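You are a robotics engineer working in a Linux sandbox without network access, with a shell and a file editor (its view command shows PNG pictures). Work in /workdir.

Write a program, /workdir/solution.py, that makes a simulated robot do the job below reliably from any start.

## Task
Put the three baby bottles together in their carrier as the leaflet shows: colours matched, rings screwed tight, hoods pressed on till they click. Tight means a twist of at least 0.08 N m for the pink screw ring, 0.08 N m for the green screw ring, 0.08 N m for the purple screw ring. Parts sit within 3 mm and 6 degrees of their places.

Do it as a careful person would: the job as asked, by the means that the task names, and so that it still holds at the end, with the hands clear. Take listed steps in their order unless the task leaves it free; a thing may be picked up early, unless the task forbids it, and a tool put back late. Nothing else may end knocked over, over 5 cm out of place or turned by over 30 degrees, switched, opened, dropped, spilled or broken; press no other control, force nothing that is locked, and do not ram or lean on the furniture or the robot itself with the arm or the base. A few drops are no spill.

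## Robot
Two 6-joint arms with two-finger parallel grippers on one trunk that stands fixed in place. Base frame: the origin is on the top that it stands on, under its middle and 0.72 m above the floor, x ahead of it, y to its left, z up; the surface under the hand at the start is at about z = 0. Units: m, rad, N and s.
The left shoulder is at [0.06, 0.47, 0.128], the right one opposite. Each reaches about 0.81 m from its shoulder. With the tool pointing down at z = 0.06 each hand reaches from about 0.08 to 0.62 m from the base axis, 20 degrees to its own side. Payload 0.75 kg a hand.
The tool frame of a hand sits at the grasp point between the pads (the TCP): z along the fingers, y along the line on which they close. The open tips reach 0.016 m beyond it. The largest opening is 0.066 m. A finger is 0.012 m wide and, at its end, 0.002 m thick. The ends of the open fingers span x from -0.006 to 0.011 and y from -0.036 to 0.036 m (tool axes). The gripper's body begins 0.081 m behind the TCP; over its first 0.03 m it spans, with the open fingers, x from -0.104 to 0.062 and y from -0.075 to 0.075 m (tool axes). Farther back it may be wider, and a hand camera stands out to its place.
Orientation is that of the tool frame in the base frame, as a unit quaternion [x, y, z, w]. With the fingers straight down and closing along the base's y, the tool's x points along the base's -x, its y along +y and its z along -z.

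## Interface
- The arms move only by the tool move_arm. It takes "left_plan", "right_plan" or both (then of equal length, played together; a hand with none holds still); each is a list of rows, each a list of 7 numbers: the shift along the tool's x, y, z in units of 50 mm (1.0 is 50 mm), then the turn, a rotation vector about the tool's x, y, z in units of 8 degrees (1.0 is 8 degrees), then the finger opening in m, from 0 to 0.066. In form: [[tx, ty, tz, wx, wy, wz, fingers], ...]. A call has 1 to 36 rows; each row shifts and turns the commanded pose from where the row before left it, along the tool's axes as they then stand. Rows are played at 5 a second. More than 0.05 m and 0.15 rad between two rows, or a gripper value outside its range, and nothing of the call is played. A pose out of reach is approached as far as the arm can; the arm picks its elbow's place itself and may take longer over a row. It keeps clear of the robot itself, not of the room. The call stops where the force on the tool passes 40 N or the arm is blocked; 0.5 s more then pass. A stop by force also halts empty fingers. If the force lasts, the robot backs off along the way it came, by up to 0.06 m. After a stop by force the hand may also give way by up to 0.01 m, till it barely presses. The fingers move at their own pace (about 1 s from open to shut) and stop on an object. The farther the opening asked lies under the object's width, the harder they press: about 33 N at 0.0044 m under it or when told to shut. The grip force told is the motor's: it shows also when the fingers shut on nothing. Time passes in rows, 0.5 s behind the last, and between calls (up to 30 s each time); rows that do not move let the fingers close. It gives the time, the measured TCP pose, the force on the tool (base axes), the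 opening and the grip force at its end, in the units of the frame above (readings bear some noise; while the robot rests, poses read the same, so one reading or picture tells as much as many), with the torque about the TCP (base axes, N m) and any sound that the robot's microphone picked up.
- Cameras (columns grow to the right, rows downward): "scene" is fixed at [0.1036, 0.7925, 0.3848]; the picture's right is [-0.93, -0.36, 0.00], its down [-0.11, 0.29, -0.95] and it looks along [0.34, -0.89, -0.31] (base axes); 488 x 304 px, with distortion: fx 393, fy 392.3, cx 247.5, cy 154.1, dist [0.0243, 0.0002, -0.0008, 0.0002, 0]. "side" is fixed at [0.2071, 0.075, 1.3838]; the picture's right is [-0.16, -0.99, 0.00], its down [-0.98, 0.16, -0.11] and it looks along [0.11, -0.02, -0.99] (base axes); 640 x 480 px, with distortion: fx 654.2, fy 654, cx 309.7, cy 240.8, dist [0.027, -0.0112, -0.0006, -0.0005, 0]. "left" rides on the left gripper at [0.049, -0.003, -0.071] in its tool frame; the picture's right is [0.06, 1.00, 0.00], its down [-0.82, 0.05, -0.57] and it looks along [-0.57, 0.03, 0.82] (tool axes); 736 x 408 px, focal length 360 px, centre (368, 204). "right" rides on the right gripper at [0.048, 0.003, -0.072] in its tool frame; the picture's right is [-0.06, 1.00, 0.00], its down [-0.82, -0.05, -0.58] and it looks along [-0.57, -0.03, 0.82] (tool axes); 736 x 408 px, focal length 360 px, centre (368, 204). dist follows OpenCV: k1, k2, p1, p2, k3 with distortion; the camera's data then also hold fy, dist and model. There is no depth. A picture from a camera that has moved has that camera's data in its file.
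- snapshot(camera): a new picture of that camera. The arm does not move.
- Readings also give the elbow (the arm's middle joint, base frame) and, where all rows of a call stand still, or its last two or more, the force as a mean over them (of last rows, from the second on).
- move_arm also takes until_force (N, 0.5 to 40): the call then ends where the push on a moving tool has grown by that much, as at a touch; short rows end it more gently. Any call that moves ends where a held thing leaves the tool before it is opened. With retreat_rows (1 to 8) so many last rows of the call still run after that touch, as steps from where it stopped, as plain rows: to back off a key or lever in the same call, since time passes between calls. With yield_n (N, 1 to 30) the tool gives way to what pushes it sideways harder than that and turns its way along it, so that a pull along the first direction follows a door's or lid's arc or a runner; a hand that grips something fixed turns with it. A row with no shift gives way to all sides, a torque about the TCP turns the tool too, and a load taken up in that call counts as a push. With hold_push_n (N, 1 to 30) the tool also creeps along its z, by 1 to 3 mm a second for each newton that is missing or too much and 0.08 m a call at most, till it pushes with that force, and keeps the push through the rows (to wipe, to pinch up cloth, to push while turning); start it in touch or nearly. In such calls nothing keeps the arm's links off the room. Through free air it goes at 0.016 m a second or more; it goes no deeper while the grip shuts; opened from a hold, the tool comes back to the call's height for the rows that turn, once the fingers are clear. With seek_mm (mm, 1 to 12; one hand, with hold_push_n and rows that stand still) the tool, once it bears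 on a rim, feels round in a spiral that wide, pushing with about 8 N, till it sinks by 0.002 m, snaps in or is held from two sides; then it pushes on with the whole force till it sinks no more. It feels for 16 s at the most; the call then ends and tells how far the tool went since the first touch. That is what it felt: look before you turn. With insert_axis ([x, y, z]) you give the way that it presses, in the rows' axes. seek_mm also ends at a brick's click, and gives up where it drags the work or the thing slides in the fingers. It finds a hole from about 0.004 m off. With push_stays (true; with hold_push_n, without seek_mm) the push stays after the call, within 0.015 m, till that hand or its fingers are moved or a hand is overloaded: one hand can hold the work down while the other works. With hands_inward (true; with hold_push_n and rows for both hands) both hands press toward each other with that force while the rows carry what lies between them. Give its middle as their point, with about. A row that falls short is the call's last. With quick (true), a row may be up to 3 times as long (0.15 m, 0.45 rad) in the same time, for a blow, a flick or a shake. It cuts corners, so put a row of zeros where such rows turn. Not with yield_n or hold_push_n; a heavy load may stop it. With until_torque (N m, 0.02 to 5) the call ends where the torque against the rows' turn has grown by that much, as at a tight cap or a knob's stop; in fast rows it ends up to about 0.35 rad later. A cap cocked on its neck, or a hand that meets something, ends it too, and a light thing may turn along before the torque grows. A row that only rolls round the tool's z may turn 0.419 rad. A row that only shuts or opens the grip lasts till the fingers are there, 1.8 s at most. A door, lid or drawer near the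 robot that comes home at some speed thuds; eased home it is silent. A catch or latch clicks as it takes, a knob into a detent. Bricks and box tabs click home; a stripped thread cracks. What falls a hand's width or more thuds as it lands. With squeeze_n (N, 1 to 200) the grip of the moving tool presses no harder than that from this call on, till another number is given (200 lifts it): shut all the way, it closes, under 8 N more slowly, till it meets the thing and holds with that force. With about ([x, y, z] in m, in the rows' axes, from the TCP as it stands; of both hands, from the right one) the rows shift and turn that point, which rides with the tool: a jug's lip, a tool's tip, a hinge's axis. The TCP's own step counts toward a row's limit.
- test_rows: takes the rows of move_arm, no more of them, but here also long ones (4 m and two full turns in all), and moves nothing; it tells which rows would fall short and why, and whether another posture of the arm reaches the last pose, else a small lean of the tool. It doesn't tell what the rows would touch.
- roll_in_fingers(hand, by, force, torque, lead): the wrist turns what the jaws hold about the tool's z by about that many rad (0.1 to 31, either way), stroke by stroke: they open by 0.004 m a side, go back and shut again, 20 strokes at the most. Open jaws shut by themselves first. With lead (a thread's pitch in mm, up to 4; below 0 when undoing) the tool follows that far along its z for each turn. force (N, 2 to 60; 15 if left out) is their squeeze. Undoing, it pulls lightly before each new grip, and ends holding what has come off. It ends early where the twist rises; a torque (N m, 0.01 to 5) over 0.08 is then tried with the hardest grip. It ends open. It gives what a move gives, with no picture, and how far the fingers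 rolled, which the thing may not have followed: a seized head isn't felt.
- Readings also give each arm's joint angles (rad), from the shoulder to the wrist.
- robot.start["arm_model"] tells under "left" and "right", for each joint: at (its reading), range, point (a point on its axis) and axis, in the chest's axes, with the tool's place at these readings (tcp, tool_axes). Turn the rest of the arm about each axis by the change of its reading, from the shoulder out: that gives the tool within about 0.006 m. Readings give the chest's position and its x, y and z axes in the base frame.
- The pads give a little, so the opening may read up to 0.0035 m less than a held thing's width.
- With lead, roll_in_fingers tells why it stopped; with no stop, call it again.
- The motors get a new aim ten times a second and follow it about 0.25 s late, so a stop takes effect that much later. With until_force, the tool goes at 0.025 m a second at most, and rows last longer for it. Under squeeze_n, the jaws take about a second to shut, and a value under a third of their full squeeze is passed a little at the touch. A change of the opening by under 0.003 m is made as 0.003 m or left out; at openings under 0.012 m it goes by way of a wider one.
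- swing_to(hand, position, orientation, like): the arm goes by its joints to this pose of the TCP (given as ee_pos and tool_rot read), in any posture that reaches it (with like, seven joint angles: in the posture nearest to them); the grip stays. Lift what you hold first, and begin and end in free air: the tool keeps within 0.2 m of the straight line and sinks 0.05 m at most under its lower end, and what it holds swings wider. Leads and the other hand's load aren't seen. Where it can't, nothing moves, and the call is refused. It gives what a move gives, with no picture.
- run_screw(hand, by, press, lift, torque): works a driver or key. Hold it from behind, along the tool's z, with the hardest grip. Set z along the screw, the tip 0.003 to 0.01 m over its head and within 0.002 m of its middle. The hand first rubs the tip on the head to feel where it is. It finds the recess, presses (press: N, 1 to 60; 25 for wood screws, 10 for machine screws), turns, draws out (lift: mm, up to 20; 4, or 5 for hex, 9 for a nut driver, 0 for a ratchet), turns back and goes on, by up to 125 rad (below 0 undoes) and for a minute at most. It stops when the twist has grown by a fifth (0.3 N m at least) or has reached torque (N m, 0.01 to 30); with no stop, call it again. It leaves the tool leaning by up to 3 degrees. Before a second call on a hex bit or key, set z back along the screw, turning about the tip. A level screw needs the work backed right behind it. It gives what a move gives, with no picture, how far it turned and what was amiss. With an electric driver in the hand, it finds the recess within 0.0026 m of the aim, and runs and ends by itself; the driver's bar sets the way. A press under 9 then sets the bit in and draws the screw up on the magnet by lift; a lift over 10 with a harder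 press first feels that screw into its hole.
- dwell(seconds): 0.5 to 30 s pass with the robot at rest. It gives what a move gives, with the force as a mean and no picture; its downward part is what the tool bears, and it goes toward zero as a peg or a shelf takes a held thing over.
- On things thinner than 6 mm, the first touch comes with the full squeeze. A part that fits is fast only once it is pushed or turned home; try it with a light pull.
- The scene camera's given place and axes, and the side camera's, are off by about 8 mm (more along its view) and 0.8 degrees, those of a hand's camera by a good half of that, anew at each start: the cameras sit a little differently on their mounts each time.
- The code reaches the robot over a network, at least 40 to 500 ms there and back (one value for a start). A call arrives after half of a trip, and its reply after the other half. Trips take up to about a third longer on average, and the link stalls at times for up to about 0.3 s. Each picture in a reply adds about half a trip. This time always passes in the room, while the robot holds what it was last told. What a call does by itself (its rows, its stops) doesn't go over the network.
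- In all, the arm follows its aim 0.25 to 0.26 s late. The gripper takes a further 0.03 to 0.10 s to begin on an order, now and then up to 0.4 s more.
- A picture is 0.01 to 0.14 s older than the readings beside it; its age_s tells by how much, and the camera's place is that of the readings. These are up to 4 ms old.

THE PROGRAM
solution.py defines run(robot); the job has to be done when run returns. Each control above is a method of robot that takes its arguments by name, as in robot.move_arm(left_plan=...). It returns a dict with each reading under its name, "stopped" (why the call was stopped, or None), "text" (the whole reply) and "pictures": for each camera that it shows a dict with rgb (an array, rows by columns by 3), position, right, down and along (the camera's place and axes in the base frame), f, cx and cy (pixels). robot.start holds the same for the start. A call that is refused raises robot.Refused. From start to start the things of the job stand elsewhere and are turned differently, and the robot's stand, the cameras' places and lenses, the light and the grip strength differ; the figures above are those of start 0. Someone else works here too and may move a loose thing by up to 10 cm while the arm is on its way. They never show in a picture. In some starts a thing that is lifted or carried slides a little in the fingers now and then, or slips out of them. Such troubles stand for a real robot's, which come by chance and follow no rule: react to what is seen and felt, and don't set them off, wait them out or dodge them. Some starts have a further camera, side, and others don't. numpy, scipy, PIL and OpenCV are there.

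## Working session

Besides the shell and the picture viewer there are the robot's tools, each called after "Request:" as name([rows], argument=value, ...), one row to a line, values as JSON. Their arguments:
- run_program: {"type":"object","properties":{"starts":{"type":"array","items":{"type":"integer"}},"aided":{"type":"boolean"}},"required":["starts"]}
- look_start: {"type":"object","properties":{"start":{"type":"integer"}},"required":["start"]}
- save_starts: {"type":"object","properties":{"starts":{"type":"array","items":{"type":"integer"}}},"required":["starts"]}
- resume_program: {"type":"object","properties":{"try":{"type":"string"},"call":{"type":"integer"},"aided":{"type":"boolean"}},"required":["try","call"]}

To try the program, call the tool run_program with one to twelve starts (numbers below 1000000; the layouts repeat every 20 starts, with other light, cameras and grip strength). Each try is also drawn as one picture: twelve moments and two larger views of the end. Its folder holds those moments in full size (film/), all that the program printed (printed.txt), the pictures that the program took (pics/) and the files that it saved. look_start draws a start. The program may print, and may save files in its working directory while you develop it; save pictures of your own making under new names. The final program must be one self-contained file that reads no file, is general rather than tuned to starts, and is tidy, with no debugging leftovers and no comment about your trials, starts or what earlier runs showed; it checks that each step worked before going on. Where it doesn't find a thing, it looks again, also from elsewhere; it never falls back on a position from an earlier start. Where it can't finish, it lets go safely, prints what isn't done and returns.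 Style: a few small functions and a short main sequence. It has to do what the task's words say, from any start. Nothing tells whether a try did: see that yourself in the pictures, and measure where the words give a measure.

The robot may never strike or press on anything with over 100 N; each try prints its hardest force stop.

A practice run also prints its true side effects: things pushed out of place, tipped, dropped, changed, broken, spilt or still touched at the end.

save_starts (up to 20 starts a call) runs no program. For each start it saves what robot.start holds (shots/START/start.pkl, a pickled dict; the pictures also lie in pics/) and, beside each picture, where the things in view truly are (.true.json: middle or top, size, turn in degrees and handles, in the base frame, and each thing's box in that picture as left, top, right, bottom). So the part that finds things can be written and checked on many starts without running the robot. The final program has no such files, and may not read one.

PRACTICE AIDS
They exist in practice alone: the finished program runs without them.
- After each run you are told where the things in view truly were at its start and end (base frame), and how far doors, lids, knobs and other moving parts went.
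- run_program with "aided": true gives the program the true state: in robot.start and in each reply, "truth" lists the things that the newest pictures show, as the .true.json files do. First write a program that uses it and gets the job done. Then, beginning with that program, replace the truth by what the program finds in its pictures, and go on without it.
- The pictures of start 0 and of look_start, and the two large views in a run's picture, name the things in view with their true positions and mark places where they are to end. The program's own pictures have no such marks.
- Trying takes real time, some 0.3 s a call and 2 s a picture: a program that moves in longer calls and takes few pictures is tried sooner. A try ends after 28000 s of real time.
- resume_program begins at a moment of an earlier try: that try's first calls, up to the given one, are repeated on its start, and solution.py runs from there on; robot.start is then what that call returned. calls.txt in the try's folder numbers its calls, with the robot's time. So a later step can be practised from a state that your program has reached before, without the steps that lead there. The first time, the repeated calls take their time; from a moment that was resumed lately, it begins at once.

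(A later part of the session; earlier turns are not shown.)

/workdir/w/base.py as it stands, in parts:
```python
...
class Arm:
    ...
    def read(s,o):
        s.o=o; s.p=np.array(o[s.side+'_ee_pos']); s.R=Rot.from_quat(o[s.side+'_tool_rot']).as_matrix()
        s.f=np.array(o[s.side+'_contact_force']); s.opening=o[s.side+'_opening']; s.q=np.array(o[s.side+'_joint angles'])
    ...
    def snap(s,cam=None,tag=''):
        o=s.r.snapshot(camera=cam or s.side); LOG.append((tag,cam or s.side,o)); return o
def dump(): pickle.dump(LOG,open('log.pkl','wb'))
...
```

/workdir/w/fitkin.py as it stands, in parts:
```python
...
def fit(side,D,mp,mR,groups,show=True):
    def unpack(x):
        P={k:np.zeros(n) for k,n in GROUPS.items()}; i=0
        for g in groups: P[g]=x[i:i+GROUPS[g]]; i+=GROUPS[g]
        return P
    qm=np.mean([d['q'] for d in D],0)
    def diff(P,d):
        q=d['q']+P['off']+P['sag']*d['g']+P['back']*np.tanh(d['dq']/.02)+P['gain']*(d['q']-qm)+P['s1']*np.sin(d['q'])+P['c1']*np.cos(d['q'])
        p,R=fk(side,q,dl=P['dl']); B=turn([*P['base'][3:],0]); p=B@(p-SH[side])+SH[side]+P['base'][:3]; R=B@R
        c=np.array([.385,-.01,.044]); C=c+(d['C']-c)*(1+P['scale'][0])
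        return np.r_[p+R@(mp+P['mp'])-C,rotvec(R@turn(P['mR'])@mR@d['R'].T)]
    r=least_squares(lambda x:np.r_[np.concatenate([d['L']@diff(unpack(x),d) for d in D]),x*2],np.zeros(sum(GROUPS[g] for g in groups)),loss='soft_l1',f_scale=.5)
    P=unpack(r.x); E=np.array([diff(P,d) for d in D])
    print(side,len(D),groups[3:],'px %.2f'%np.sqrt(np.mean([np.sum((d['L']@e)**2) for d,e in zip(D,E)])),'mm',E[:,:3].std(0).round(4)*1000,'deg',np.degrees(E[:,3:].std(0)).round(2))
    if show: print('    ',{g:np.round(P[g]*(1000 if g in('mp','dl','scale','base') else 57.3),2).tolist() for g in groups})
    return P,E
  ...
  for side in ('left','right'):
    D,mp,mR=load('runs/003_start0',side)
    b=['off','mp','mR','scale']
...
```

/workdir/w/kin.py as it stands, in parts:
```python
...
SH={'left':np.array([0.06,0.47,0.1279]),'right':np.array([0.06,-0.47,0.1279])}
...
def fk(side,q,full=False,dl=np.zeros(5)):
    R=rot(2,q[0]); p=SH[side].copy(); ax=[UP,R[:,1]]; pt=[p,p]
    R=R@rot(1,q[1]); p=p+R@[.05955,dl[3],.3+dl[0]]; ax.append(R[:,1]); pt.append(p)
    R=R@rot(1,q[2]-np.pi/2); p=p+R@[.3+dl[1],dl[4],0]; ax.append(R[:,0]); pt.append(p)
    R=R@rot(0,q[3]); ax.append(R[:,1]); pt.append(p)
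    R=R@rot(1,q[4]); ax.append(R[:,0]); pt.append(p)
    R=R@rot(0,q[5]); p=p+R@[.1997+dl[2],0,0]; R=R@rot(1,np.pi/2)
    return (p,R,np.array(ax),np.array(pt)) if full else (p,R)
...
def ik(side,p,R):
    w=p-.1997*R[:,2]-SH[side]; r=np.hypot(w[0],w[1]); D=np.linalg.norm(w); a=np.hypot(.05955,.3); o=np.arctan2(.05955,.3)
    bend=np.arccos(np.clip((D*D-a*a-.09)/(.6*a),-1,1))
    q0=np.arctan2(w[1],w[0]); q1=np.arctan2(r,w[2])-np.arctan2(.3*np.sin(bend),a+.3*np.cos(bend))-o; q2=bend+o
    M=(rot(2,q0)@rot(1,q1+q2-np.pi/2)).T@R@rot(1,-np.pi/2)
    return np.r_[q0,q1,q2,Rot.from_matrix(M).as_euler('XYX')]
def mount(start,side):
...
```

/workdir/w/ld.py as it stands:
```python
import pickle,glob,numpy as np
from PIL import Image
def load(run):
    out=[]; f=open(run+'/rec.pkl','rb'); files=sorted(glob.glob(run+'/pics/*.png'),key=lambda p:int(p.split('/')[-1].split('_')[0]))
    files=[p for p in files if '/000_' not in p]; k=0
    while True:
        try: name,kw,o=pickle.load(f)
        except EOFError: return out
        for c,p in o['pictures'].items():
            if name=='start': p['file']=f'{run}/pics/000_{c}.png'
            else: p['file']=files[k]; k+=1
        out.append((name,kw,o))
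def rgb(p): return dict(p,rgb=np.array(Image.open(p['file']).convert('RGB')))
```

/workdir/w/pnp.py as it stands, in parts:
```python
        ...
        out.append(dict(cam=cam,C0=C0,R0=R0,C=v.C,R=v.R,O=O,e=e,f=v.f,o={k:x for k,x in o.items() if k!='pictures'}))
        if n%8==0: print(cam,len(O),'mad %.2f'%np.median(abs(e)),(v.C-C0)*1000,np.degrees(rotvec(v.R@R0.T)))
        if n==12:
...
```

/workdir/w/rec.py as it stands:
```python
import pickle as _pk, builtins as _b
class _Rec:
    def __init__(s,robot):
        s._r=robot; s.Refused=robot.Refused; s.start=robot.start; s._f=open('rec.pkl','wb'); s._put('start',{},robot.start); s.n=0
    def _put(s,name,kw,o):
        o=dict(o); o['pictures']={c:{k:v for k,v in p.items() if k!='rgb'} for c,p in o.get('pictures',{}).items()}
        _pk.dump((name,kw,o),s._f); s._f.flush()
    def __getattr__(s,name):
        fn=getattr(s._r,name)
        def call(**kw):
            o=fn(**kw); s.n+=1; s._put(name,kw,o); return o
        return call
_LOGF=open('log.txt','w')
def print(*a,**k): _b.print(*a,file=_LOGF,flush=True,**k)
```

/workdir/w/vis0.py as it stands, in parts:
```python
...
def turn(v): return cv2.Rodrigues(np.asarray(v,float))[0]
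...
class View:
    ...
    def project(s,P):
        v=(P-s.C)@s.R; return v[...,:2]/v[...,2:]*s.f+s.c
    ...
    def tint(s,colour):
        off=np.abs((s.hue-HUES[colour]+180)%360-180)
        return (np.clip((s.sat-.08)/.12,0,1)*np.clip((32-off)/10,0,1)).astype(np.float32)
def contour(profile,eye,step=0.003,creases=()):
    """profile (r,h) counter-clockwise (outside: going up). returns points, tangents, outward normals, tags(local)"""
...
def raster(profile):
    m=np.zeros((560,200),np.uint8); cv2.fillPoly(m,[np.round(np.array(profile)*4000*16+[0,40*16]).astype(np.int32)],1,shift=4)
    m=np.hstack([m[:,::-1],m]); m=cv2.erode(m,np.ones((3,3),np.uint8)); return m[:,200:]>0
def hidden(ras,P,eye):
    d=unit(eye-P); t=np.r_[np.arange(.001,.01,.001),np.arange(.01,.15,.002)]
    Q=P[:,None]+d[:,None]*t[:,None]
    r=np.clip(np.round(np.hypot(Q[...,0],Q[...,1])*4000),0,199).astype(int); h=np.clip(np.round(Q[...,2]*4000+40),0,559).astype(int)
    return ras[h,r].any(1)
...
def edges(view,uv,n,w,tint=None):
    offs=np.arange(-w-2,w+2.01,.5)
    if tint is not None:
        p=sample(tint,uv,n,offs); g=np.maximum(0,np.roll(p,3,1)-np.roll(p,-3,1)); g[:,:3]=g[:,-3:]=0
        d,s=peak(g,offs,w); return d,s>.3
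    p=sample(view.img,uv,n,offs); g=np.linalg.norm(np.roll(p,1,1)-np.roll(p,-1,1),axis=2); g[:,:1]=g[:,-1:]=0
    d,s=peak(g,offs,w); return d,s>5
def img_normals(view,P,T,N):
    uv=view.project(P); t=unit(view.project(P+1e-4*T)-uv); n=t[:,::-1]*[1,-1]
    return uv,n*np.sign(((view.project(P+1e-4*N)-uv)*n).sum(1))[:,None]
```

```bash
cd /workdir; cat > w/lag.py <<'E'
import sys; sys.path.insert(0,'/workdir/w')
from kin import *
from ld import *
rec=load(sys.argv[1])
def pose(o,s): return np.array(o[s+'_ee_pos']),Rot.from_quat(o[s+'_tool_rot']).as_matrix()
for s in ('left','right'):
    cp,cR=pose(rec[0][2],s); X=[];Y=[];prev=ik(s,cp,cR); S=[]
    for k,(n,kw,o) in enumerate(rec):
        if s+'_plan' not in kw or n!='move_arm': continue
        if 'out of reach' in o['text']: break
        Q=[]
        for r in kw[s+'_plan']:
            cp=cp+cR@r[:3]*.05; cR=cR@turn(np.radians(r[3:6])*8); Q.append(ik(s,cp,cR))
        q=ik(s,*pose(o,s)); p,R,ax,pt=fk(s,q,True); J=np.vstack([np.cross(ax,p-pt).T,ax.T])
        tau=J.T@np.r_[o[s+'_contact_force'],o[s+'_wrist_torque']]; X.append(Q[-1]-q); Y.append(tau)
        print(k,'lag mrad',np.round((Q[-1]-q)*1000,1),'dq',np.round((Q[-1]-prev),2),'tau',tau.round(2)); prev=Q[-1]
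    X=np.array(X);Y=np.array(Y)
    for j in range(6):
        a=np.polyfit(X[:,j],Y[:,j],1); print(s,j,a,(np.polyval(a,X[:,j])-Y[:,j]).std(),Y[:,j].std())
E
python3 w/lag.py runs/004_start0
```

```text
2 lag mrad [ -3.    4.5 -10.5  -6.8  -2.3  10.4] dq [-0.29  0.09 -0.06 -0.   -0.05  0.72] tau [ 0.22  0.92  3.32 -0.    2.16 -0.11]
3 lag mrad [-2.1  4.2  5.5 -8.8 -2.9  6.8] dq [ 0.    0.06  0.25  0.   -0.31  0.  ] tau [ 0.22 -1.34 -1.25  0.01 -0.17 -0.07]
5 lag mrad [ -4.  -13.2   8.4 -13.6  -6.1   6.1] dq [ 0.   -0.11  0.29 -0.   -0.45  0.  ] tau [ 0.29  0.03 -3.05  0.19 -1.82  0.1 ]
7 lag mrad [-5.8 -6.5  2.1 -2.6  2.6 -0.2] dq [ 0.   -0.18  0.41 -0.   -0.58  0.  ] tau [-0.16  0.75 -1.94 -0.04 -0.86 -0.02]
9 lag mrad [-6.3  7.2  7.6 -6.9  4.7  3.9] dq [ 0.    0.01  0.22 -3.14  0.05  3.14] tau [ 0.39 -1.75 -2.04 -0.12  0.79 -0.08]
11 lag mrad [   -5.4     3.2    -5.1 -6274.     -2.5  6262.6] dq [ 0.    0.09 -0.02  0.    0.16  0.  ] tau [ 0.3  -0.74  1.41  0.05 -0.32  0.13]
13 lag mrad [ -1.   -7.2 -16.  -45.3  10.2  42.4] dq [ 0.   -0.41 -0.22  3.14 -0.22 -3.14] tau [1.09 2.13 2.12 0.18 0.69 0.08]
14 lag mrad [ -0.2   4.2 -11.4 -13.5   1.7   8.7] dq [-0.31  0.7  -1.18  0.    1.44 -0.  ] tau [ 0.21  1.06  3.4   0.1   2.42 -0.15]
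15 lag mrad [  0.4  -2.6  19.3 -14.1 -12.2   6.3] dq [ 0.    0.03  0.28 -0.   -0.32 -0.  ] tau [-0.16 -1.9  -1.59 -0.02 -0.26 -0.06]
17 lag mrad [ -1.2 -17.2   8.4 -15.9  -8.6   5.1] dq [ 0.   -0.12  0.33 -0.   -0.47  0.  ] tau [ 0.19  0.1  -3.21  0.18 -2.1   0.07]
19 lag mrad [ -2.4 -12.3   5.2 -43.   -3.5  36.4] dq [ 0.   -0.19  0.44 -0.   -0.6   0.  ] tau [-0.48  0.39 -2.49 -0.08 -1.14 -0.05]
21 lag mrad [   -6.8    -1.6    10.5 -6259.9    13.7  6248.1] dq [ 0.   -0.    0.22 -3.14 -0.04  3.14] tau [ 0.78 -0.79 -2.1  -0.13  0.69 -0.07]
23 lag mrad [   -7.2     5.9    -6.5 -6277.5     8.6  6256.9] dq [ 0.    0.08 -0.02 -0.    0.14  0.  ] tau [ 0.43 -1.08  1.26  0.09 -0.29  0.19]
left 0 [-30.4651   0.1492] 0.3754371591174433 0.38326389019244145
left 1 [-55.9884  -0.3068] 1.0787108815655724 1.1645860874604048
left 2 [-201.9662   -0.2035] 1.1629451096525267 2.319643839976245
left 3 [0.0053 0.0387] 0.10585758044794236 0.10677016845674825
left 4 [75.5726 -0.0371] 1.1836771004484379 1.3051416516356351
left 5 [ 0.018  -0.0287] 0.08809996509480239 0.09996016755210839
1 lag mrad [ 12.    9.3 -14.8 -11.4  17.    6.8] dq [-0.51 -0.9   1.1  -0.   -0.23 -1.07] tau [ 0.25 -0.26 -2.11  0.22 -1.21  0.09]
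39 lag mrad [ 12.4  30.2 -37.7 -11.4  11.6   5.6] dq [ 0.15  0.29 -0.06  0.   -0.23  0.  ] tau [-0.28  0.72  2.71 -0.18  1.4  -0.01]
40 lag mrad [  7.5  13.7 -10.8  -8.8  10.5   5.1] dq [ 0.    0.09  0.25 -0.   -0.34 -0.  ] tau [-0.36 -0.94 -1.09 -0.11 -0.05  0.07]
42 lag mrad [  5.5  -0.3  -5.8 -11.1   9.6   6.6] dq [ 0.   -0.09  0.25  0.   -0.41 -0.  ] tau [-0.07 -0.14 -2.34 -0.13 -1.2  -0.06]
44 lag mrad [ -3.4  -0.9   1.3 -48.7   4.2  39.8] dq [ 0.   -0.21  0.36  0.   -0.5  -0.  ] tau [ 0.39 -0.   -2.12  0.07 -0.86  0.01]
46 lag mrad [  3.6   1.    6.5  43.4  -5.2 -40.5] dq [ 0.   -0.02  0.25  3.14  0.09 -3.14] tau [ 0.39 -1.05 -1.5  -0.09  0.59 -0.02]
48 lag mrad [   2.5    1.7    4.6 6282.9   -9.8  -12.9] dq [-0.    0.14  0.02  0.    0.25 -0.  ] tau [-0.82 -1.35 -1.94  0.33  0.83  0.04]
50 lag mrad [ -7.    8.3 -26.5  12.3  17.4 -22.5] dq [ 0.   -0.61 -0.35 -3.14 -0.12  3.14] tau [0.46 1.02 1.55 0.14 0.48 0.01]
51 lag mrad [ -1.2  15.6 -25.  -15.8  12.4  15.9] dq [-0.31  0.84 -0.94 -0.    1.06 -0.  ] tau [-0.    0.35  2.34  0.03  1.38 -0.07]
52 lag mrad [ -0.1  11.5  -5.8 -15.1   5.2  14.3] dq [ 0.    0.06  0.2   0.   -0.26  0.  ] tau [-0.06 -0.83 -0.78 -0.09  0.   -0.09]
54 lag mrad [ -0.7  -4.2  -5.8 -25.7   3.2  21.1] dq [-0.   -0.11  0.26  0.   -0.42 -0.  ] tau [-0.14  0.52 -2.   -0.09 -1.29 -0.06]
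56 lag mrad [ -1.   -4.3   1.1 -56.6  -3.4  45.1] dq [-0.   -0.25  0.41  0.   -0.51 -0.  ] tau [ 0.68 -0.15 -2.34  0.18 -0.97  0.04]
right 0 [-26.9014   0.1037] 0.37018551629878155 0.4008325834920221
right 1 [18.0822 -0.2992] 0.6953976551127093 0.7169445307709069
right 2 [-119.4815   -1.9808] 0.8930759409416954 1.8075279325783766
right 3 [ 0.0529 -0.0044] 0.12670001527435254 0.15662989882172818
right 4 [-1.4498 -0.0663] 0.9714960094843751 0.9715709065930258
right 5 [-0.0524 -0.003 ] 0.05471599673877433 0.054729355937636
```

```bash
cd /workdir
cat > w/prof.py <<'E'
import sys; sys.path.insert(0,'/workdir/w')
from fitkin import *
import ld
cal={}
for side in ('left','right'):
    D,mp,mR=load('runs/003_start0',side); P,E=fit(side,D,mp,mR,['off','mp','mR','base'],False); cal[side]=(P,mp,mR)
V=[]
for n,kw,o in ld.load('runs/004_start0'):
    if n!='snapshot': continue
    side=kw['camera']; v=View(ld.rgb(o['pictures'][side])); P,mp,mR=cal[side]
    R=v.R@mR.T; p,R=fk(side,ik(side,v.C-R@mp,R)+P['off']); B=turn([*P['base'][3:],0]); p=B@(p-SH[side])+SH[side]+P['base'][:3]; R=B@R
    v.C=p+R@(mp+P['mp']); v.R=R@turn(P['mR'])@mR; V.append(v)
S=dict(
valve=([(0,0),(15.5,0),(15.5,11),(19,11),(19,14),(6.5,14),(6.5,24),(5.5,25),(0,25)],(3,4,7),(.29,.102,.008),'blue',0),
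teat=([(0,0),(19,0),(19,3),(14.3,3),(14,9),(13.3,15),(11.5,20),(8.5,24),(6,28),(5,32),(5.2,37),(3.7,41),(0,41)],(2,11),(.175,.008,0),'amber',1),
bottle=([(0,0),(26,0),(26,80),(20,90),(20,104),(17,104),(17,90),(0,90)],(4,5),(.378,.329,.008),'pink',2),
ring=([(15,0),(24.5,0),(24.5,17),(21.5,17),(21.5,23),(15,23),(15,18),(15,0)],(2,4,5),(.298,-.266,.008),'purple',3),
hood=([(0,0),(25,0),(25,15),(24.5,28),(23,35),(20,40),(16,43.5),(10,46),(0,46)],(),(.389,-.331,.008),'green',4))
M=np.zeros((5*290*3//2,5*450,3),np.uint8)
for name,(prof,cr,c,col,row) in S.items():
    prof=np.array(prof)/1000; c=np.array(c,float); c0=c.copy(); views=V[row*5:row*5+5]; p0=prof.copy()
    for w,coarse in ((10,1),(6,1),(4,1),(3,0),(3,0),(2,0),(2,0),(2,0)):
        O=[]
        for v in views:
            P,T,N,tag=contour(prof,v.C-c,.001,cr); uv,n=img_normals(v,P+c,T,N)
            k=~hidden(raster(prof),P,v.C-c)&(uv[:,1]>3)&(uv[:,1]<404)&(tag['sil']|(not coarse))
            if coarse and name=='bottle': k&=tag['i']<5
            d,ok=edges(v,uv[k],n[k],w,v.tint(col) if coarse else None); k=np.where(k)[0][ok]
            O.append((v,tag['i'][k],tag['t'][k,None],tag['e'][k],uv[k]+d[ok,None]*n[k],n[k]))
        def res(x):
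            pr=prof+x[3:].reshape(-1,2)*(w<6); pr[0,1]=pr[1,1]=0; r=[]
            for v,i,t,e,uv,n in O:
                q=pr[i]*(1-t)+pr[np.minimum(i+1,len(pr)-1)]*t; r.append(((v.project(c+x[:3]+e*q[:,:1]+UP*q[:,1:])-uv)*n).sum(1))
            return np.concatenate(r+[(prof-p0).ravel()*300+x[3:]*300])
        r=least_squares(res,np.zeros(3+prof.size),loss='cauchy',f_scale=w/4,x_scale=.001); c+=r.x[:3]
        if w<6: prof[1:-1]+=r.x[3:].reshape(-1,2)[1:-1]; prof[1,1]=0; prof[-1,1]=prof[-2,1]
    print(name,(c-c0)*1000,'mad %.2f'%np.median(abs(r.fun)),np.round(prof*1000,1).tolist())
    for j,v in enumerate(views):
        P,T,N,tag=contour(prof,v.C-c,.002,cr); im=cv2.resize(v.rgb,None,fx=1.5,fy=1.5,interpolation=cv2.INTER_CUBIC)
        for p in v.project(P[~hidden(raster(prof),P,v.C-c)]+c): cv2.circle(im,tuple(np.round(p*1.5+.25).astype(int)),1,(255,255,0),-1)
        M[row*435:row*435+435,j*450:j*450+450]=im[:435,322:772]
cv2.imwrite('w/a.png',M[:,[*range(450,900),*range(900,1350),*range(1800,2250)],::-1])
E
python3 w/prof.py
```

```text
left 40 ['base'] px 0.20 mm [1.4 0.6 1.1] deg [0.13 0.29 0.1 ]
right 40 ['base'] px 0.19 mm [1.5 0.6 0.9] deg [0.13 0.31 0.07]
valve [-0.0172  0.2875  1.763 ] mad 0.27 [[0.0, 0.0], [15.3, 0.0], [19.2, 10.3], [19.1, 9.8], [19.2, 13.0], [7.0, 14.0], [6.9, 22.6], [6.0, 24.1], [0.0, 24.1]]
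teat [ 0.6547 -0.5499  0.1144] mad 0.29 [[0.0, 0.0], [19.1, 0.0], [19.3, 3.1], [14.5, 3.0], [14.5, 9.0], [14.4, 13.4], [12.4, 19.5], [7.2, 24.9], [5.2, 30.1], [5.6, 32.6], [6.0, 36.4], [4.0, 41.0], [0.0, 41.0]]
bottle [-0.0949  0.2371  3.0837] mad 0.51 [[0.0, 0.0], [26.2, 0.0], [26.1, 74.1], [20.2, 82.8], [19.4, 101.2], [16.4, 102.5], [17.0, 90.0], [0.0, 90.0]]
ring [ 0.0135 -0.0267  0.735 ] mad 0.57 [[15.0, 0.0], [24.7, 0.0], [24.8, 16.4], [24.2, 16.9], [20.8, 22.1], [15.1, 22.1], [15.0, 18.0], [15.0, 18.0]]
hood [ 0.2456 -0.1818 -2.0751] mad 0.57 [[0.0, 0.0], [23.3, 0.0], [24.3, 12.4], [24.4, 28.4], [23.3, 34.3], [21.4, 38.6], [21.7, 40.1], [18.5, 41.5], [0.0, 41.5]]/workdir/w/vis0.py:6: RuntimeWarning: invalid value encountered in divide
  def unit(v): return v/np.linalg.norm(v,axis=-1,keepdims=True)
```

View /workdir/w/a.png

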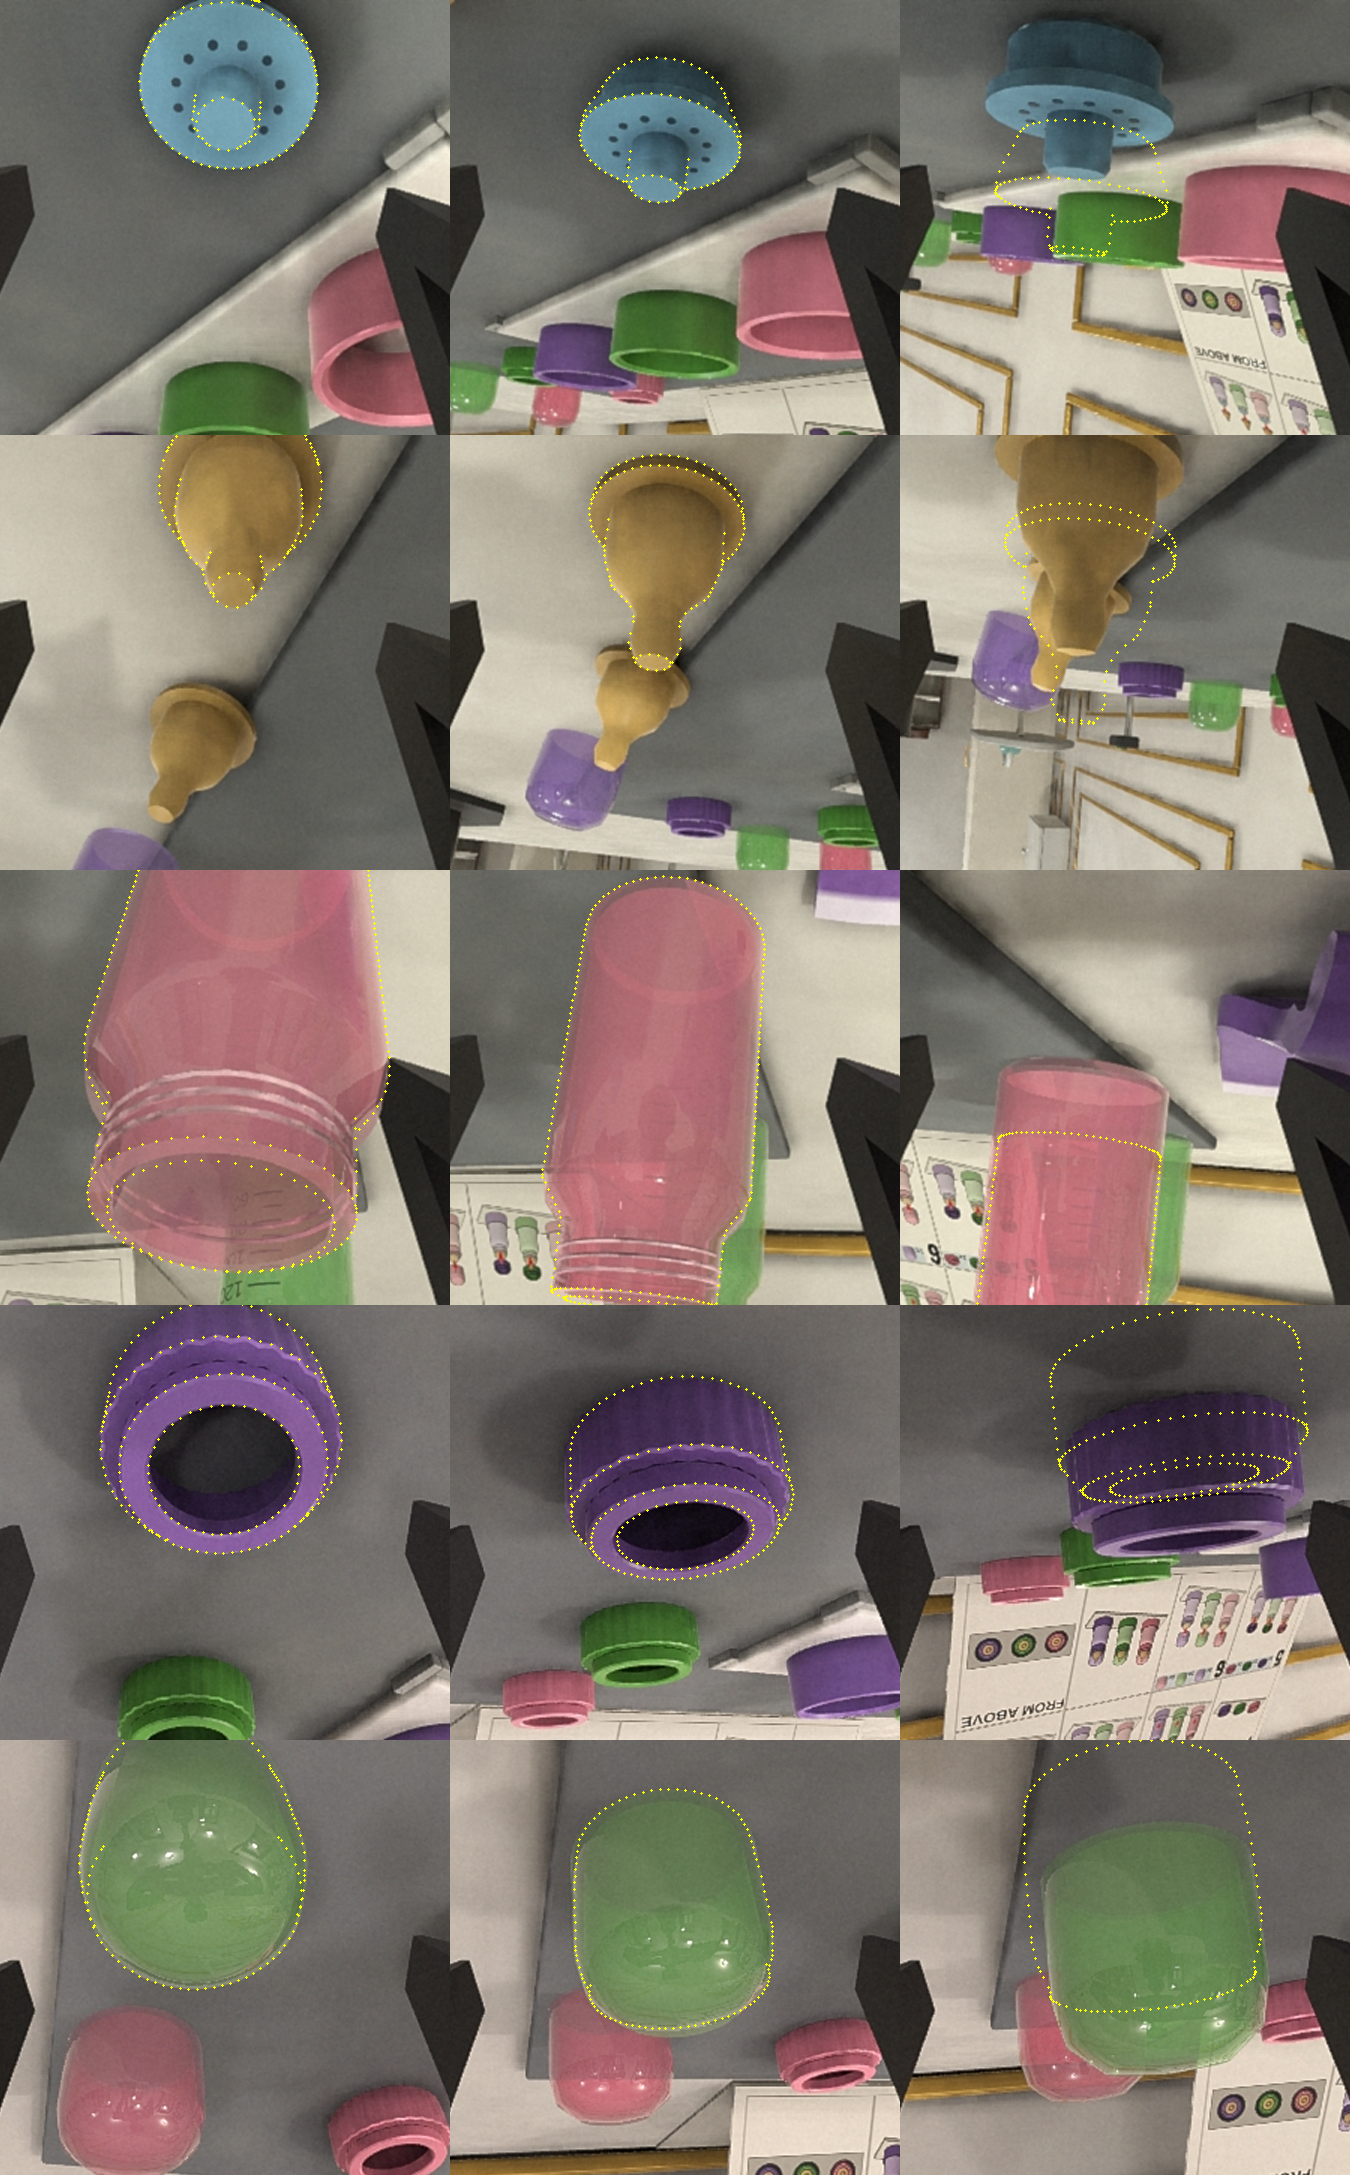

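```bash
cd /workdir; python3 - <<'E'
s=open('w/kin.py').read()
s=s.replace("    return np.r_[q0,q1,q2,Rot.from_matrix(M).as_euler('XYX')]","""    a,b,c=Rot.from_matrix(M).as_euler('XYX')
    if abs(a)>np.pi/2: a,b,c=a-np.sign(a)*np.pi,-b,c-np.sign(c)*np.pi
    return np.r_[q0,q1,q2,a,b,c]""")
open('w/kin.py','w').write(s)
s=open('w/prof.py').read()
s=s.replace("(15.5,0),(15.5,11),(19,11),(19,14),(6.5,14),(6.5,24),(5.5,25)","(15.5,0),(15.7,11),(19,11.1),(19,14.5),(7,14.6),(7,24),(6,25)")
s=s.replace("(26,80),(20,90),(20,104),(17,104)","(26,76),(24.5,81),(21.5,85),(19.5,89),(19.5,104),(16.5,104)").replace("(4,5),(.378","(6,7),(.378").replace("tag['i']<5","tag['i']<7")
s=s.replace("[(0,0),(25,0),(25,15),(24.5,28),(23,35),(20,40),(16,43.5),(10,46),(0,46)]","[(0,0),(25,0),(25,15),(24.8,29),(23.5,35),(20,41),(13,45),(6,46),(0,46)]")
s=s.replace("[(prof-p0).ravel()*300+x[3:]*300]","[(prof-p0).ravel()*1000+x[3:]*1000]").replace("+[(prof-p0)","+[(c+x[:3]-c0)[2:]*1e4]+[(prof-p0)").replace("loss='cauchy'","loss='soft_l1'")
s=s.replace("cv2.imwrite('w/a.png',M[:,[*range(450,900),*range(900,1350),*range(1800,2250)],::-1])","cv2.imwrite('w/a.png',np.hstack([np.vstack([M[r*435:r*435+435,j*450:j*450+450] for j in js]) for r,js in ((0,(1,4)),(2,(2,3)),(3,(1,4)),(4,(1,4)))])[...,::-1])")
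open('w/prof.py','w').write(s)
E
python3 w/prof.py 2>&1 | tail -5
```

```text
valve [-0.1324  0.3074  2.1651] mad 0.33 [[0.0, 0.0], [15.6, 0.0], [16.7, 11.0], [19.0, 9.6], [19.2, 12.7], [7.2, 14.6], [6.7, 22.7], [6.1, 23.6], [0.0, 23.6]]
teat [ 0.5393 -0.3389  0.0554] mad 0.42 [[0.0, 0.0], [18.9, 0.0], [19.2, 3.5], [14.6, 3.0], [14.4, 9.0], [14.3, 14.6], [12.4, 19.9], [8.5, 24.0], [5.0, 29.0], [5.7, 32.2], [6.0, 37.0], [3.9, 41.3], [0.0, 41.3]]
bottle [-0.2359  0.1567  2.8883] mad 0.42 [[0.0, 0.0], [26.0, 0.0], [25.9, 74.2], [24.5, 80.3], [20.9, 84.7], [19.9, 85.9], [19.4, 101.5], [16.3, 102.0], [17.0, 90.0], [0.0, 90.0]]
ring [-0.4371 -0.2995  1.3759] mad 0.67 [[15.0, 0.0], [24.2, 0.0], [24.5, 16.3], [20.4, 17.4], [20.6, 22.3], [14.9, 22.3], [15.0, 18.0], [15.0, 18.0]]
hood [ 0.9014  0.1042 -2.0773] mad 0.67 [[0.0, 0.0], [23.7, 0.0], [24.8, 15.1], [24.8, 26.8], [23.3, 33.4], [19.9, 41.1], [12.7, 44.5], [6.0, 47.6], [0.0, 47.6]]
```

View /workdir/w/a.png

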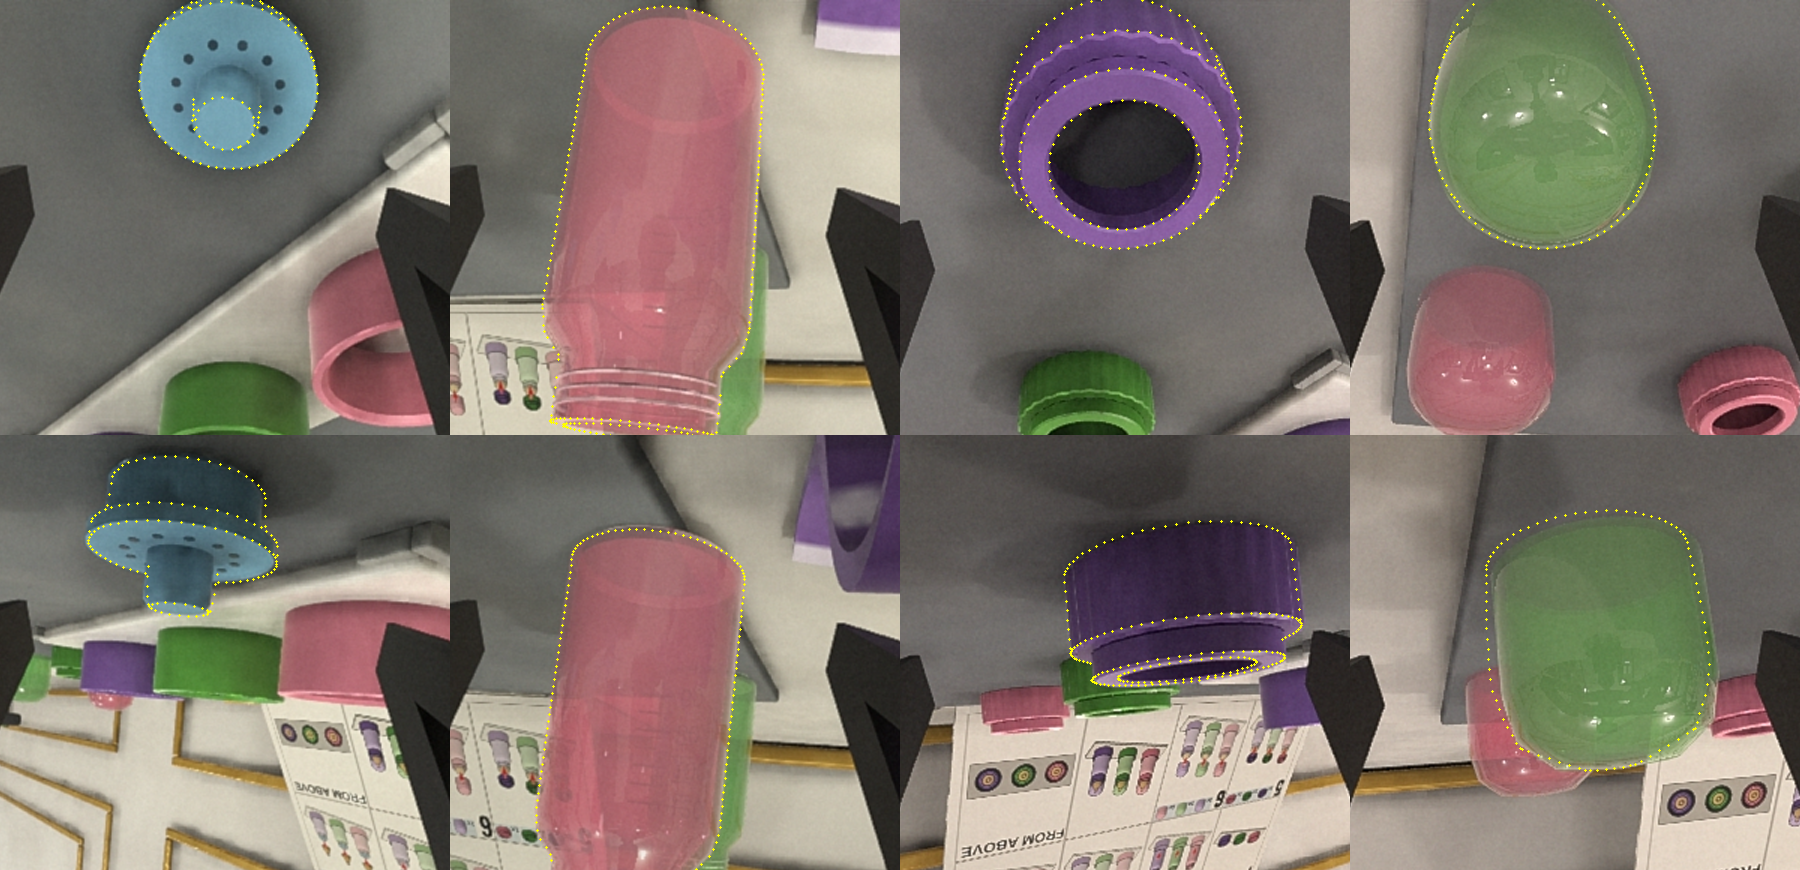

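```bash
mkdir -p /workdir/w/src; cd /workdir/w/src; cat > 10_geom.py <<'E'
"""Assemble three baby bottles in their carrier: bottles, valves, teats, screw rings, hoods.

The hand cameras do all the seeing. Each arm first calibrates itself on the carrier's sockets and on
its own fingers; after that every part is located by fitting its outline, on the table and in the hand.
Units are metres and radians, except where a name says degrees.
"""
import itertools
from dataclasses import dataclass, replace

import cv2
import numpy as np
from scipy.spatial.transform import Rotation

UP = np.array([0.0, 0.0, 1.0])
COLOURS = ("pink", "green", "purple")
HUES = {"pink": 348, "green": 105, "purple": 265, "blue": 200, "amber": 38}
MAT_TOP = 0.008
SOCKET_FLOOR = 0.016
SOCKET_PITCH = 0.088
WIDE_OPEN = 0.066


class Trouble(Exception):
    """A step did not work; the message says what was seen or felt."""


# ---------------------------------------------------------------- geometry

def unit(v):
    return v / (np.linalg.norm(v, axis=-1, keepdims=True) + 1e-12)


def turn(vector):
    return cv2.Rodrigues(np.asarray(vector, float))[0]


def rotvec(R):
    return Rotation.from_matrix(R).as_rotvec()


def spin(axis, angle):
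    """Rotation about the x (0), y (1) or z (2) axis."""
    return turn(np.eye(3)[axis] * angle)


def angle_between(a, b):
    return np.arctan2(np.linalg.norm(np.cross(a, b)), np.dot(a, b))


def swing(a, b):
    """The smallest rotation that takes direction a to direction b."""
    normal = np.cross(a, b)
    if np.linalg.norm(normal) < 1e-9:
        normal = np.cross(a, [0.6, 0.8, 0.0])
    return turn(unit(normal) * angle_between(a, b))


@dataclass
class Pose:
    p: np.ndarray
    R: np.ndarray

    def __matmul__(self, other):
        return Pose(self.p + self.R @ other.p, self.R @ other.R)

    def inverse(self):
        return Pose(-self.R.T @ self.p, self.R.T)

    def apply(self, points):
        return points @ self.R.T + self.p

    def shifted(self, offset):
        return Pose(self.p + offset, self.R)

    def twist_to(self, other):
        return np.r_[other.p - self.p, rotvec(other.R @ self.R.T)]

    def twisted(self, twist):
        return Pose(self.p + twist[:3], turn(twist[3:]) @ self.R)

    @property
    def axis(self):
        return self.R[:, 2]


def upright(point):
    return Pose(np.array(point, float), np.eye(3))


class Shape:
    """A turned part, given by its profile: (radius, height) in mm, from the foot up the outside."""

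    CELL = 0.00025

    def __init__(self, profile, creases=(), step=0.002):
        self.profile = np.array(profile, float) / 1000
        self.radius, self.height = self.profile.max(0)
        edge = np.diff(self.profile, axis=0)
        normal = unit(edge[:, ::-1] * [1, -1])
        circles, walls = [], []
        for i, (r, h) in enumerate(self.profile[:-1]):
            if i > 0 and r > 0 and edge[i - 1, 0] * edge[i, 1] > edge[i - 1, 1] * edge[i, 0]:
                n = int(2 * np.pi * r / step)
                circles += [(r, h, (k + 0.5) * 2 * np.pi / n, *normal[i - 1], *normal[i], i in creases) for k in range(n)]
            if normal[i, 0] > 0.05:
                n = max(1, round(np.hypot(*edge[i]) / step))
                walls += [(*(self.profile[i] + edge[i] * (k + 0.5) / n), *normal[i], side) for k in range(n) for side in (1, -1)]
        self.circles, self.walls = np.array(circles).T, np.array(walls).T
        section = np.zeros((480, 320), np.uint8)
        corners = np.round((self.profile / self.CELL + [160, 20]) * 16).astype(np.int32)
        cv2.fillPoly(section, [corners], 1, shift=4)
        section[:, :160] = section[:, 160:][:, ::-1]
        self.section = cv2.erode(section, np.ones((3, 3), np.uint8))[:, 160:] > 0

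    def contour(self, eye):
        """Points, tangents and outward normals of the edges seen from eye, and which are outline."""
        rho, azimuth = np.hypot(eye[0], eye[1]) + 1e-9, np.arctan2(eye[1], eye[0])
        r, h, a, nr0, nh0, nr1, nh1, crease = self.circles
        front0 = nr0 * (rho * np.cos(a) - r) + nh0 * (eye[2] - h) > 0
        front1 = nr1 * (rho * np.cos(a) - r) + nh1 * (eye[2] - h) > 0
        outline = front0 != front1
        on_circles = np.array([r, h, a, nr0 + nr1, nh0 + nh1, 0 * r + 1, outline])[:, outline | (front0 & (crease > 0))]
        r, h, nr, nh, side = self.walls
        cosine = (nr * r + nh * (h - eye[2])) / (nr * rho)
        on_walls = np.array([r, h, side * np.arccos(np.clip(cosine, -1, 1)), nr, nh, 0 * r, 0 * r + 1])[:, abs(cosine) < 1]
        r, h, a, nr, nh, round_, outline = np.hstack([on_circles, on_walls])[..., None]
        out = np.hstack([np.cos(a + azimuth), np.sin(a + azimuth), 0 * a])
        tangents = np.where(round_ > 0, np.cross(UP, out), UP * nr - out * nh)
        return out * r + UP * h, tangents, out * nr + UP * nh, outline[:, 0] > 0

    def hides(self, points, eye):
        """Which points (in the part's frame) the part hides from eye."""
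        way = unit(eye - points)
        span = np.hypot(self.radius, self.height / 2)
        to_middle = UP * self.height / 2 - points
        nearest = (to_middle * way).sum(1)
        hidden = (to_middle ** 2).sum(1) - nearest ** 2 < span ** 2
        reach = np.maximum(nearest[hidden] - span, 0.001)[:, None] + np.arange(0, 2 * span, 0.0013)
        path = points[hidden, None] + way[hidden, None] * reach[..., None]
        column = np.minimum(np.hypot(path[..., 0], path[..., 1]) / self.CELL + 0.5, 159).astype(int)
        row = np.clip(path[..., 2] / self.CELL + 20.5, 0, 479).astype(int)
        hidden[hidden] = self.section[row, column].any(1)
        return hidden

    def radius_at(self, height):
        row = self.section[int(np.clip(height, 0.001, self.height - 0.001) / self.CELL) + 20]
        return (np.nonzero(row)[0].max() + 1) * self.CELL


SHAPES = {
    "socket": Shape([(26.6, 0), (31.3, 0), (31.3, 28), (28.6, 28), (26.6, 26), (26.6, 0.1)], (2, 4), 0.003),
    "bottle": Shape([(0, 0), (23.5, 0), (26, 3), (26, 77), (24.5, 83), (20.9, 87.5), (19.6, 89), (19.6, 104), (16.4, 104),
                     (16.4, 88), (0, 88)], (7, 8), 0.003),
    "valve": Shape([(0, 0), (14.5, 0), (16, 2), (16, 11.6), (19.1, 11.6), (19.1, 14.7), (7, 14.7), (7, 24), (6, 25), (0, 25)],
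                   (5,), 0.0015),
    "teat": Shape([(0, 0), (19, 0), (19, 3.2), (14.5, 3.2), (14.4, 14), (12.4, 19.8), (8.5, 24), (5.1, 29), (5.6, 32.5),
                   (6, 37), (4, 41), (0, 41)], (2,), 0.0015),
    "ring": Shape([(21, 0), (24.6, 0), (24.6, 17), (20.7, 17), (20.7, 23), (15, 23), (15, 18), (21, 18), (21, 0.1)], (4, 5)),
    "hood": Shape([(0, 0), (24.8, 0), (24.8, 26), (23.3, 33), (19.5, 40), (13, 44), (6, 46), (0, 46)]),
}


@dataclass(eq=False)
class Thing:
    kind: str
    colour: str
    pose: Pose  # of the middle of its foot

    @property
    def shape(self):
        return SHAPES[self.kind]

    @property
    def name(self):
        return f"{self.colour} {self.kind}"

    @property
    def middle(self):
        return self.point(self.shape.height / 2)

    def point(self, height):
        return self.pose.p + self.pose.axis * height

E
cat > 20_vision.py <<'E'

# ---------------------------------------------------------------- pictures

# The visible outline of a finger in the tool frame; y counts from the pad.
FINGER_OUTLINE = np.array([[17.3, 22.3, -30], [8.18, 2.19, 15.8], [6.61, 0.06, 15.8], [-1.41, -0.05, 15.6], [-19.8, 5.12, -35]]) / 1000


def finger_outline(opening, side):
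    return (FINGER_OUTLINE + [0, opening / 2, 0]) * [1, side, 1]


class View:
    """A hand camera's picture, with the joint readings and finger opening that go with it."""

    def __init__(self, picture, arm, joints, opening):
        self.arm, self.joints, self.opening = arm, joints, opening
        self.focal, self.centre = picture["f"], np.array([picture["cx"], picture["cy"]]) - 0.5
        image = cv2.GaussianBlur(picture["rgb"].astype(np.float32), (0, 0), 0.7)
        pixels = image[::4, ::4].reshape(-1, 3)
        pixels = pixels[(pixels.mean(1) > 50) & (pixels.max(1) < 252)]
        chroma, grey = pixels / pixels.mean(1, keepdims=True), np.ones(3)
        for tolerance in (0.2, 0.1, 0.05):
            greyish = abs(chroma - grey).max(1) < tolerance
            grey = np.median(chroma[greyish], 0) if greyish.sum() > 100 else grey
        self.image = (image / grey).astype(np.float32)
        self.size = np.array(image.shape[1::-1])
        self.tints = {}
        self.relocate()

    def relocate(self):
        """Take over the arm's present calibration."""
        self.tool = self.arm.tool_at(self.joints)
        self.camera = self.tool @ self.arm.mount()
        self.free = np.ones(self.size[::-1], np.uint8)
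        for side in (1, -1):
            outline = finger_outline(self.opening, side)
            root = np.array([[-0.028, side * (self.opening / 2 + 0.007), -0.06], [0.02, side * 0.2, -0.06], [0.021, side * 0.2, -0.03]])
            corners = self.project(self.tool.apply(np.vstack([outline, root])))
            cv2.fillPoly(self.free, [np.round(corners).astype(np.int32)], 0)
        self.free = cv2.erode(self.free, np.ones((7, 7), np.uint8), borderType=cv2.BORDER_CONSTANT, borderValue=0) > 0

    def project(self, points):
        local = (points - self.camera.p) @ self.camera.R
        return local[..., :2] / np.maximum(local[..., 2:], 1e-3) * self.focal + self.centre

    def ray(self, pixel):
        return unit(self.camera.R @ np.r_[(pixel - self.centre) / self.focal, 1])

    def lookup(self, layer, pixels):
        index = np.clip(np.round(pixels), 0, self.size - 1).astype(int)
        return layer[index[..., 1], index[..., 0]]

    def tint(self, colour):
        """How surely each pixel has this colour, from 0 to 255."""
        if colour not in self.tints:
            hue, saturation, value = cv2.split(cv2.cvtColor(self.image, cv2.COLOR_RGB2HSV))
            vivid = np.clip((saturation * value / (value + 15) - 0.09) / 0.12, 0, 1)
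            alike = np.clip((32 - abs((hue - HUES[colour] + 180) % 360 - 180)) / 10, 0, 1)
            self.tints[colour] = (255 * vivid * alike).astype(np.uint8)
        return self.tints[colour]

    def slopes(self, points, normals):
        """How far each point's image moves along its normal when the point moves."""
        local = (points - self.camera.p) @ self.camera.R
        inward = -(normals * local[:, :2]).sum(1) / local[:, 2]
        return np.column_stack([normals, inward]) @ self.camera.R.T * (self.focal / local[:, 2:])

    def visible_contour(self, thing, others=()):
        """The thing's edges that nothing hides: points, pixels, outward normals, outline flags."""
        eye = thing.pose.inverse().apply(self.camera.p)
        local, tangents, normals, outline = thing.shape.contour(eye)
        points = thing.pose.apply(local)
        pixels = self.project(points)
        keep = self.lookup(self.free, pixels) & (points[:, 2] > -0.01)
        for body in (thing, *others):
            into = body.pose.inverse()
            keep[keep] = ~body.shape.hides(into.apply(points[keep]), into.apply(self.camera.p))
        points, pixels = points[keep], pixels[keep]
        across = unit(self.project(points + 1e-4 * tangents[keep] @ thing.pose.R.T) - pixels)[:, ::-1] * [1, -1]
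        outward = self.project(points + 1e-4 * normals[keep] @ thing.pose.R.T) - pixels
        return points, pixels, across * np.sign((across * outward).sum(1))[:, None], outline[keep]


def scan(layer, pixels, normals, offsets):
    """Profiles of an image layer across edges."""
    total = 0
    for along in (-1.5, 0, 1.5):
        spots = (pixels + along * normals[:, ::-1] * [1, -1])[:, None] + normals[:, None] * offsets[:, None]
        spots = spots.astype(np.float32)
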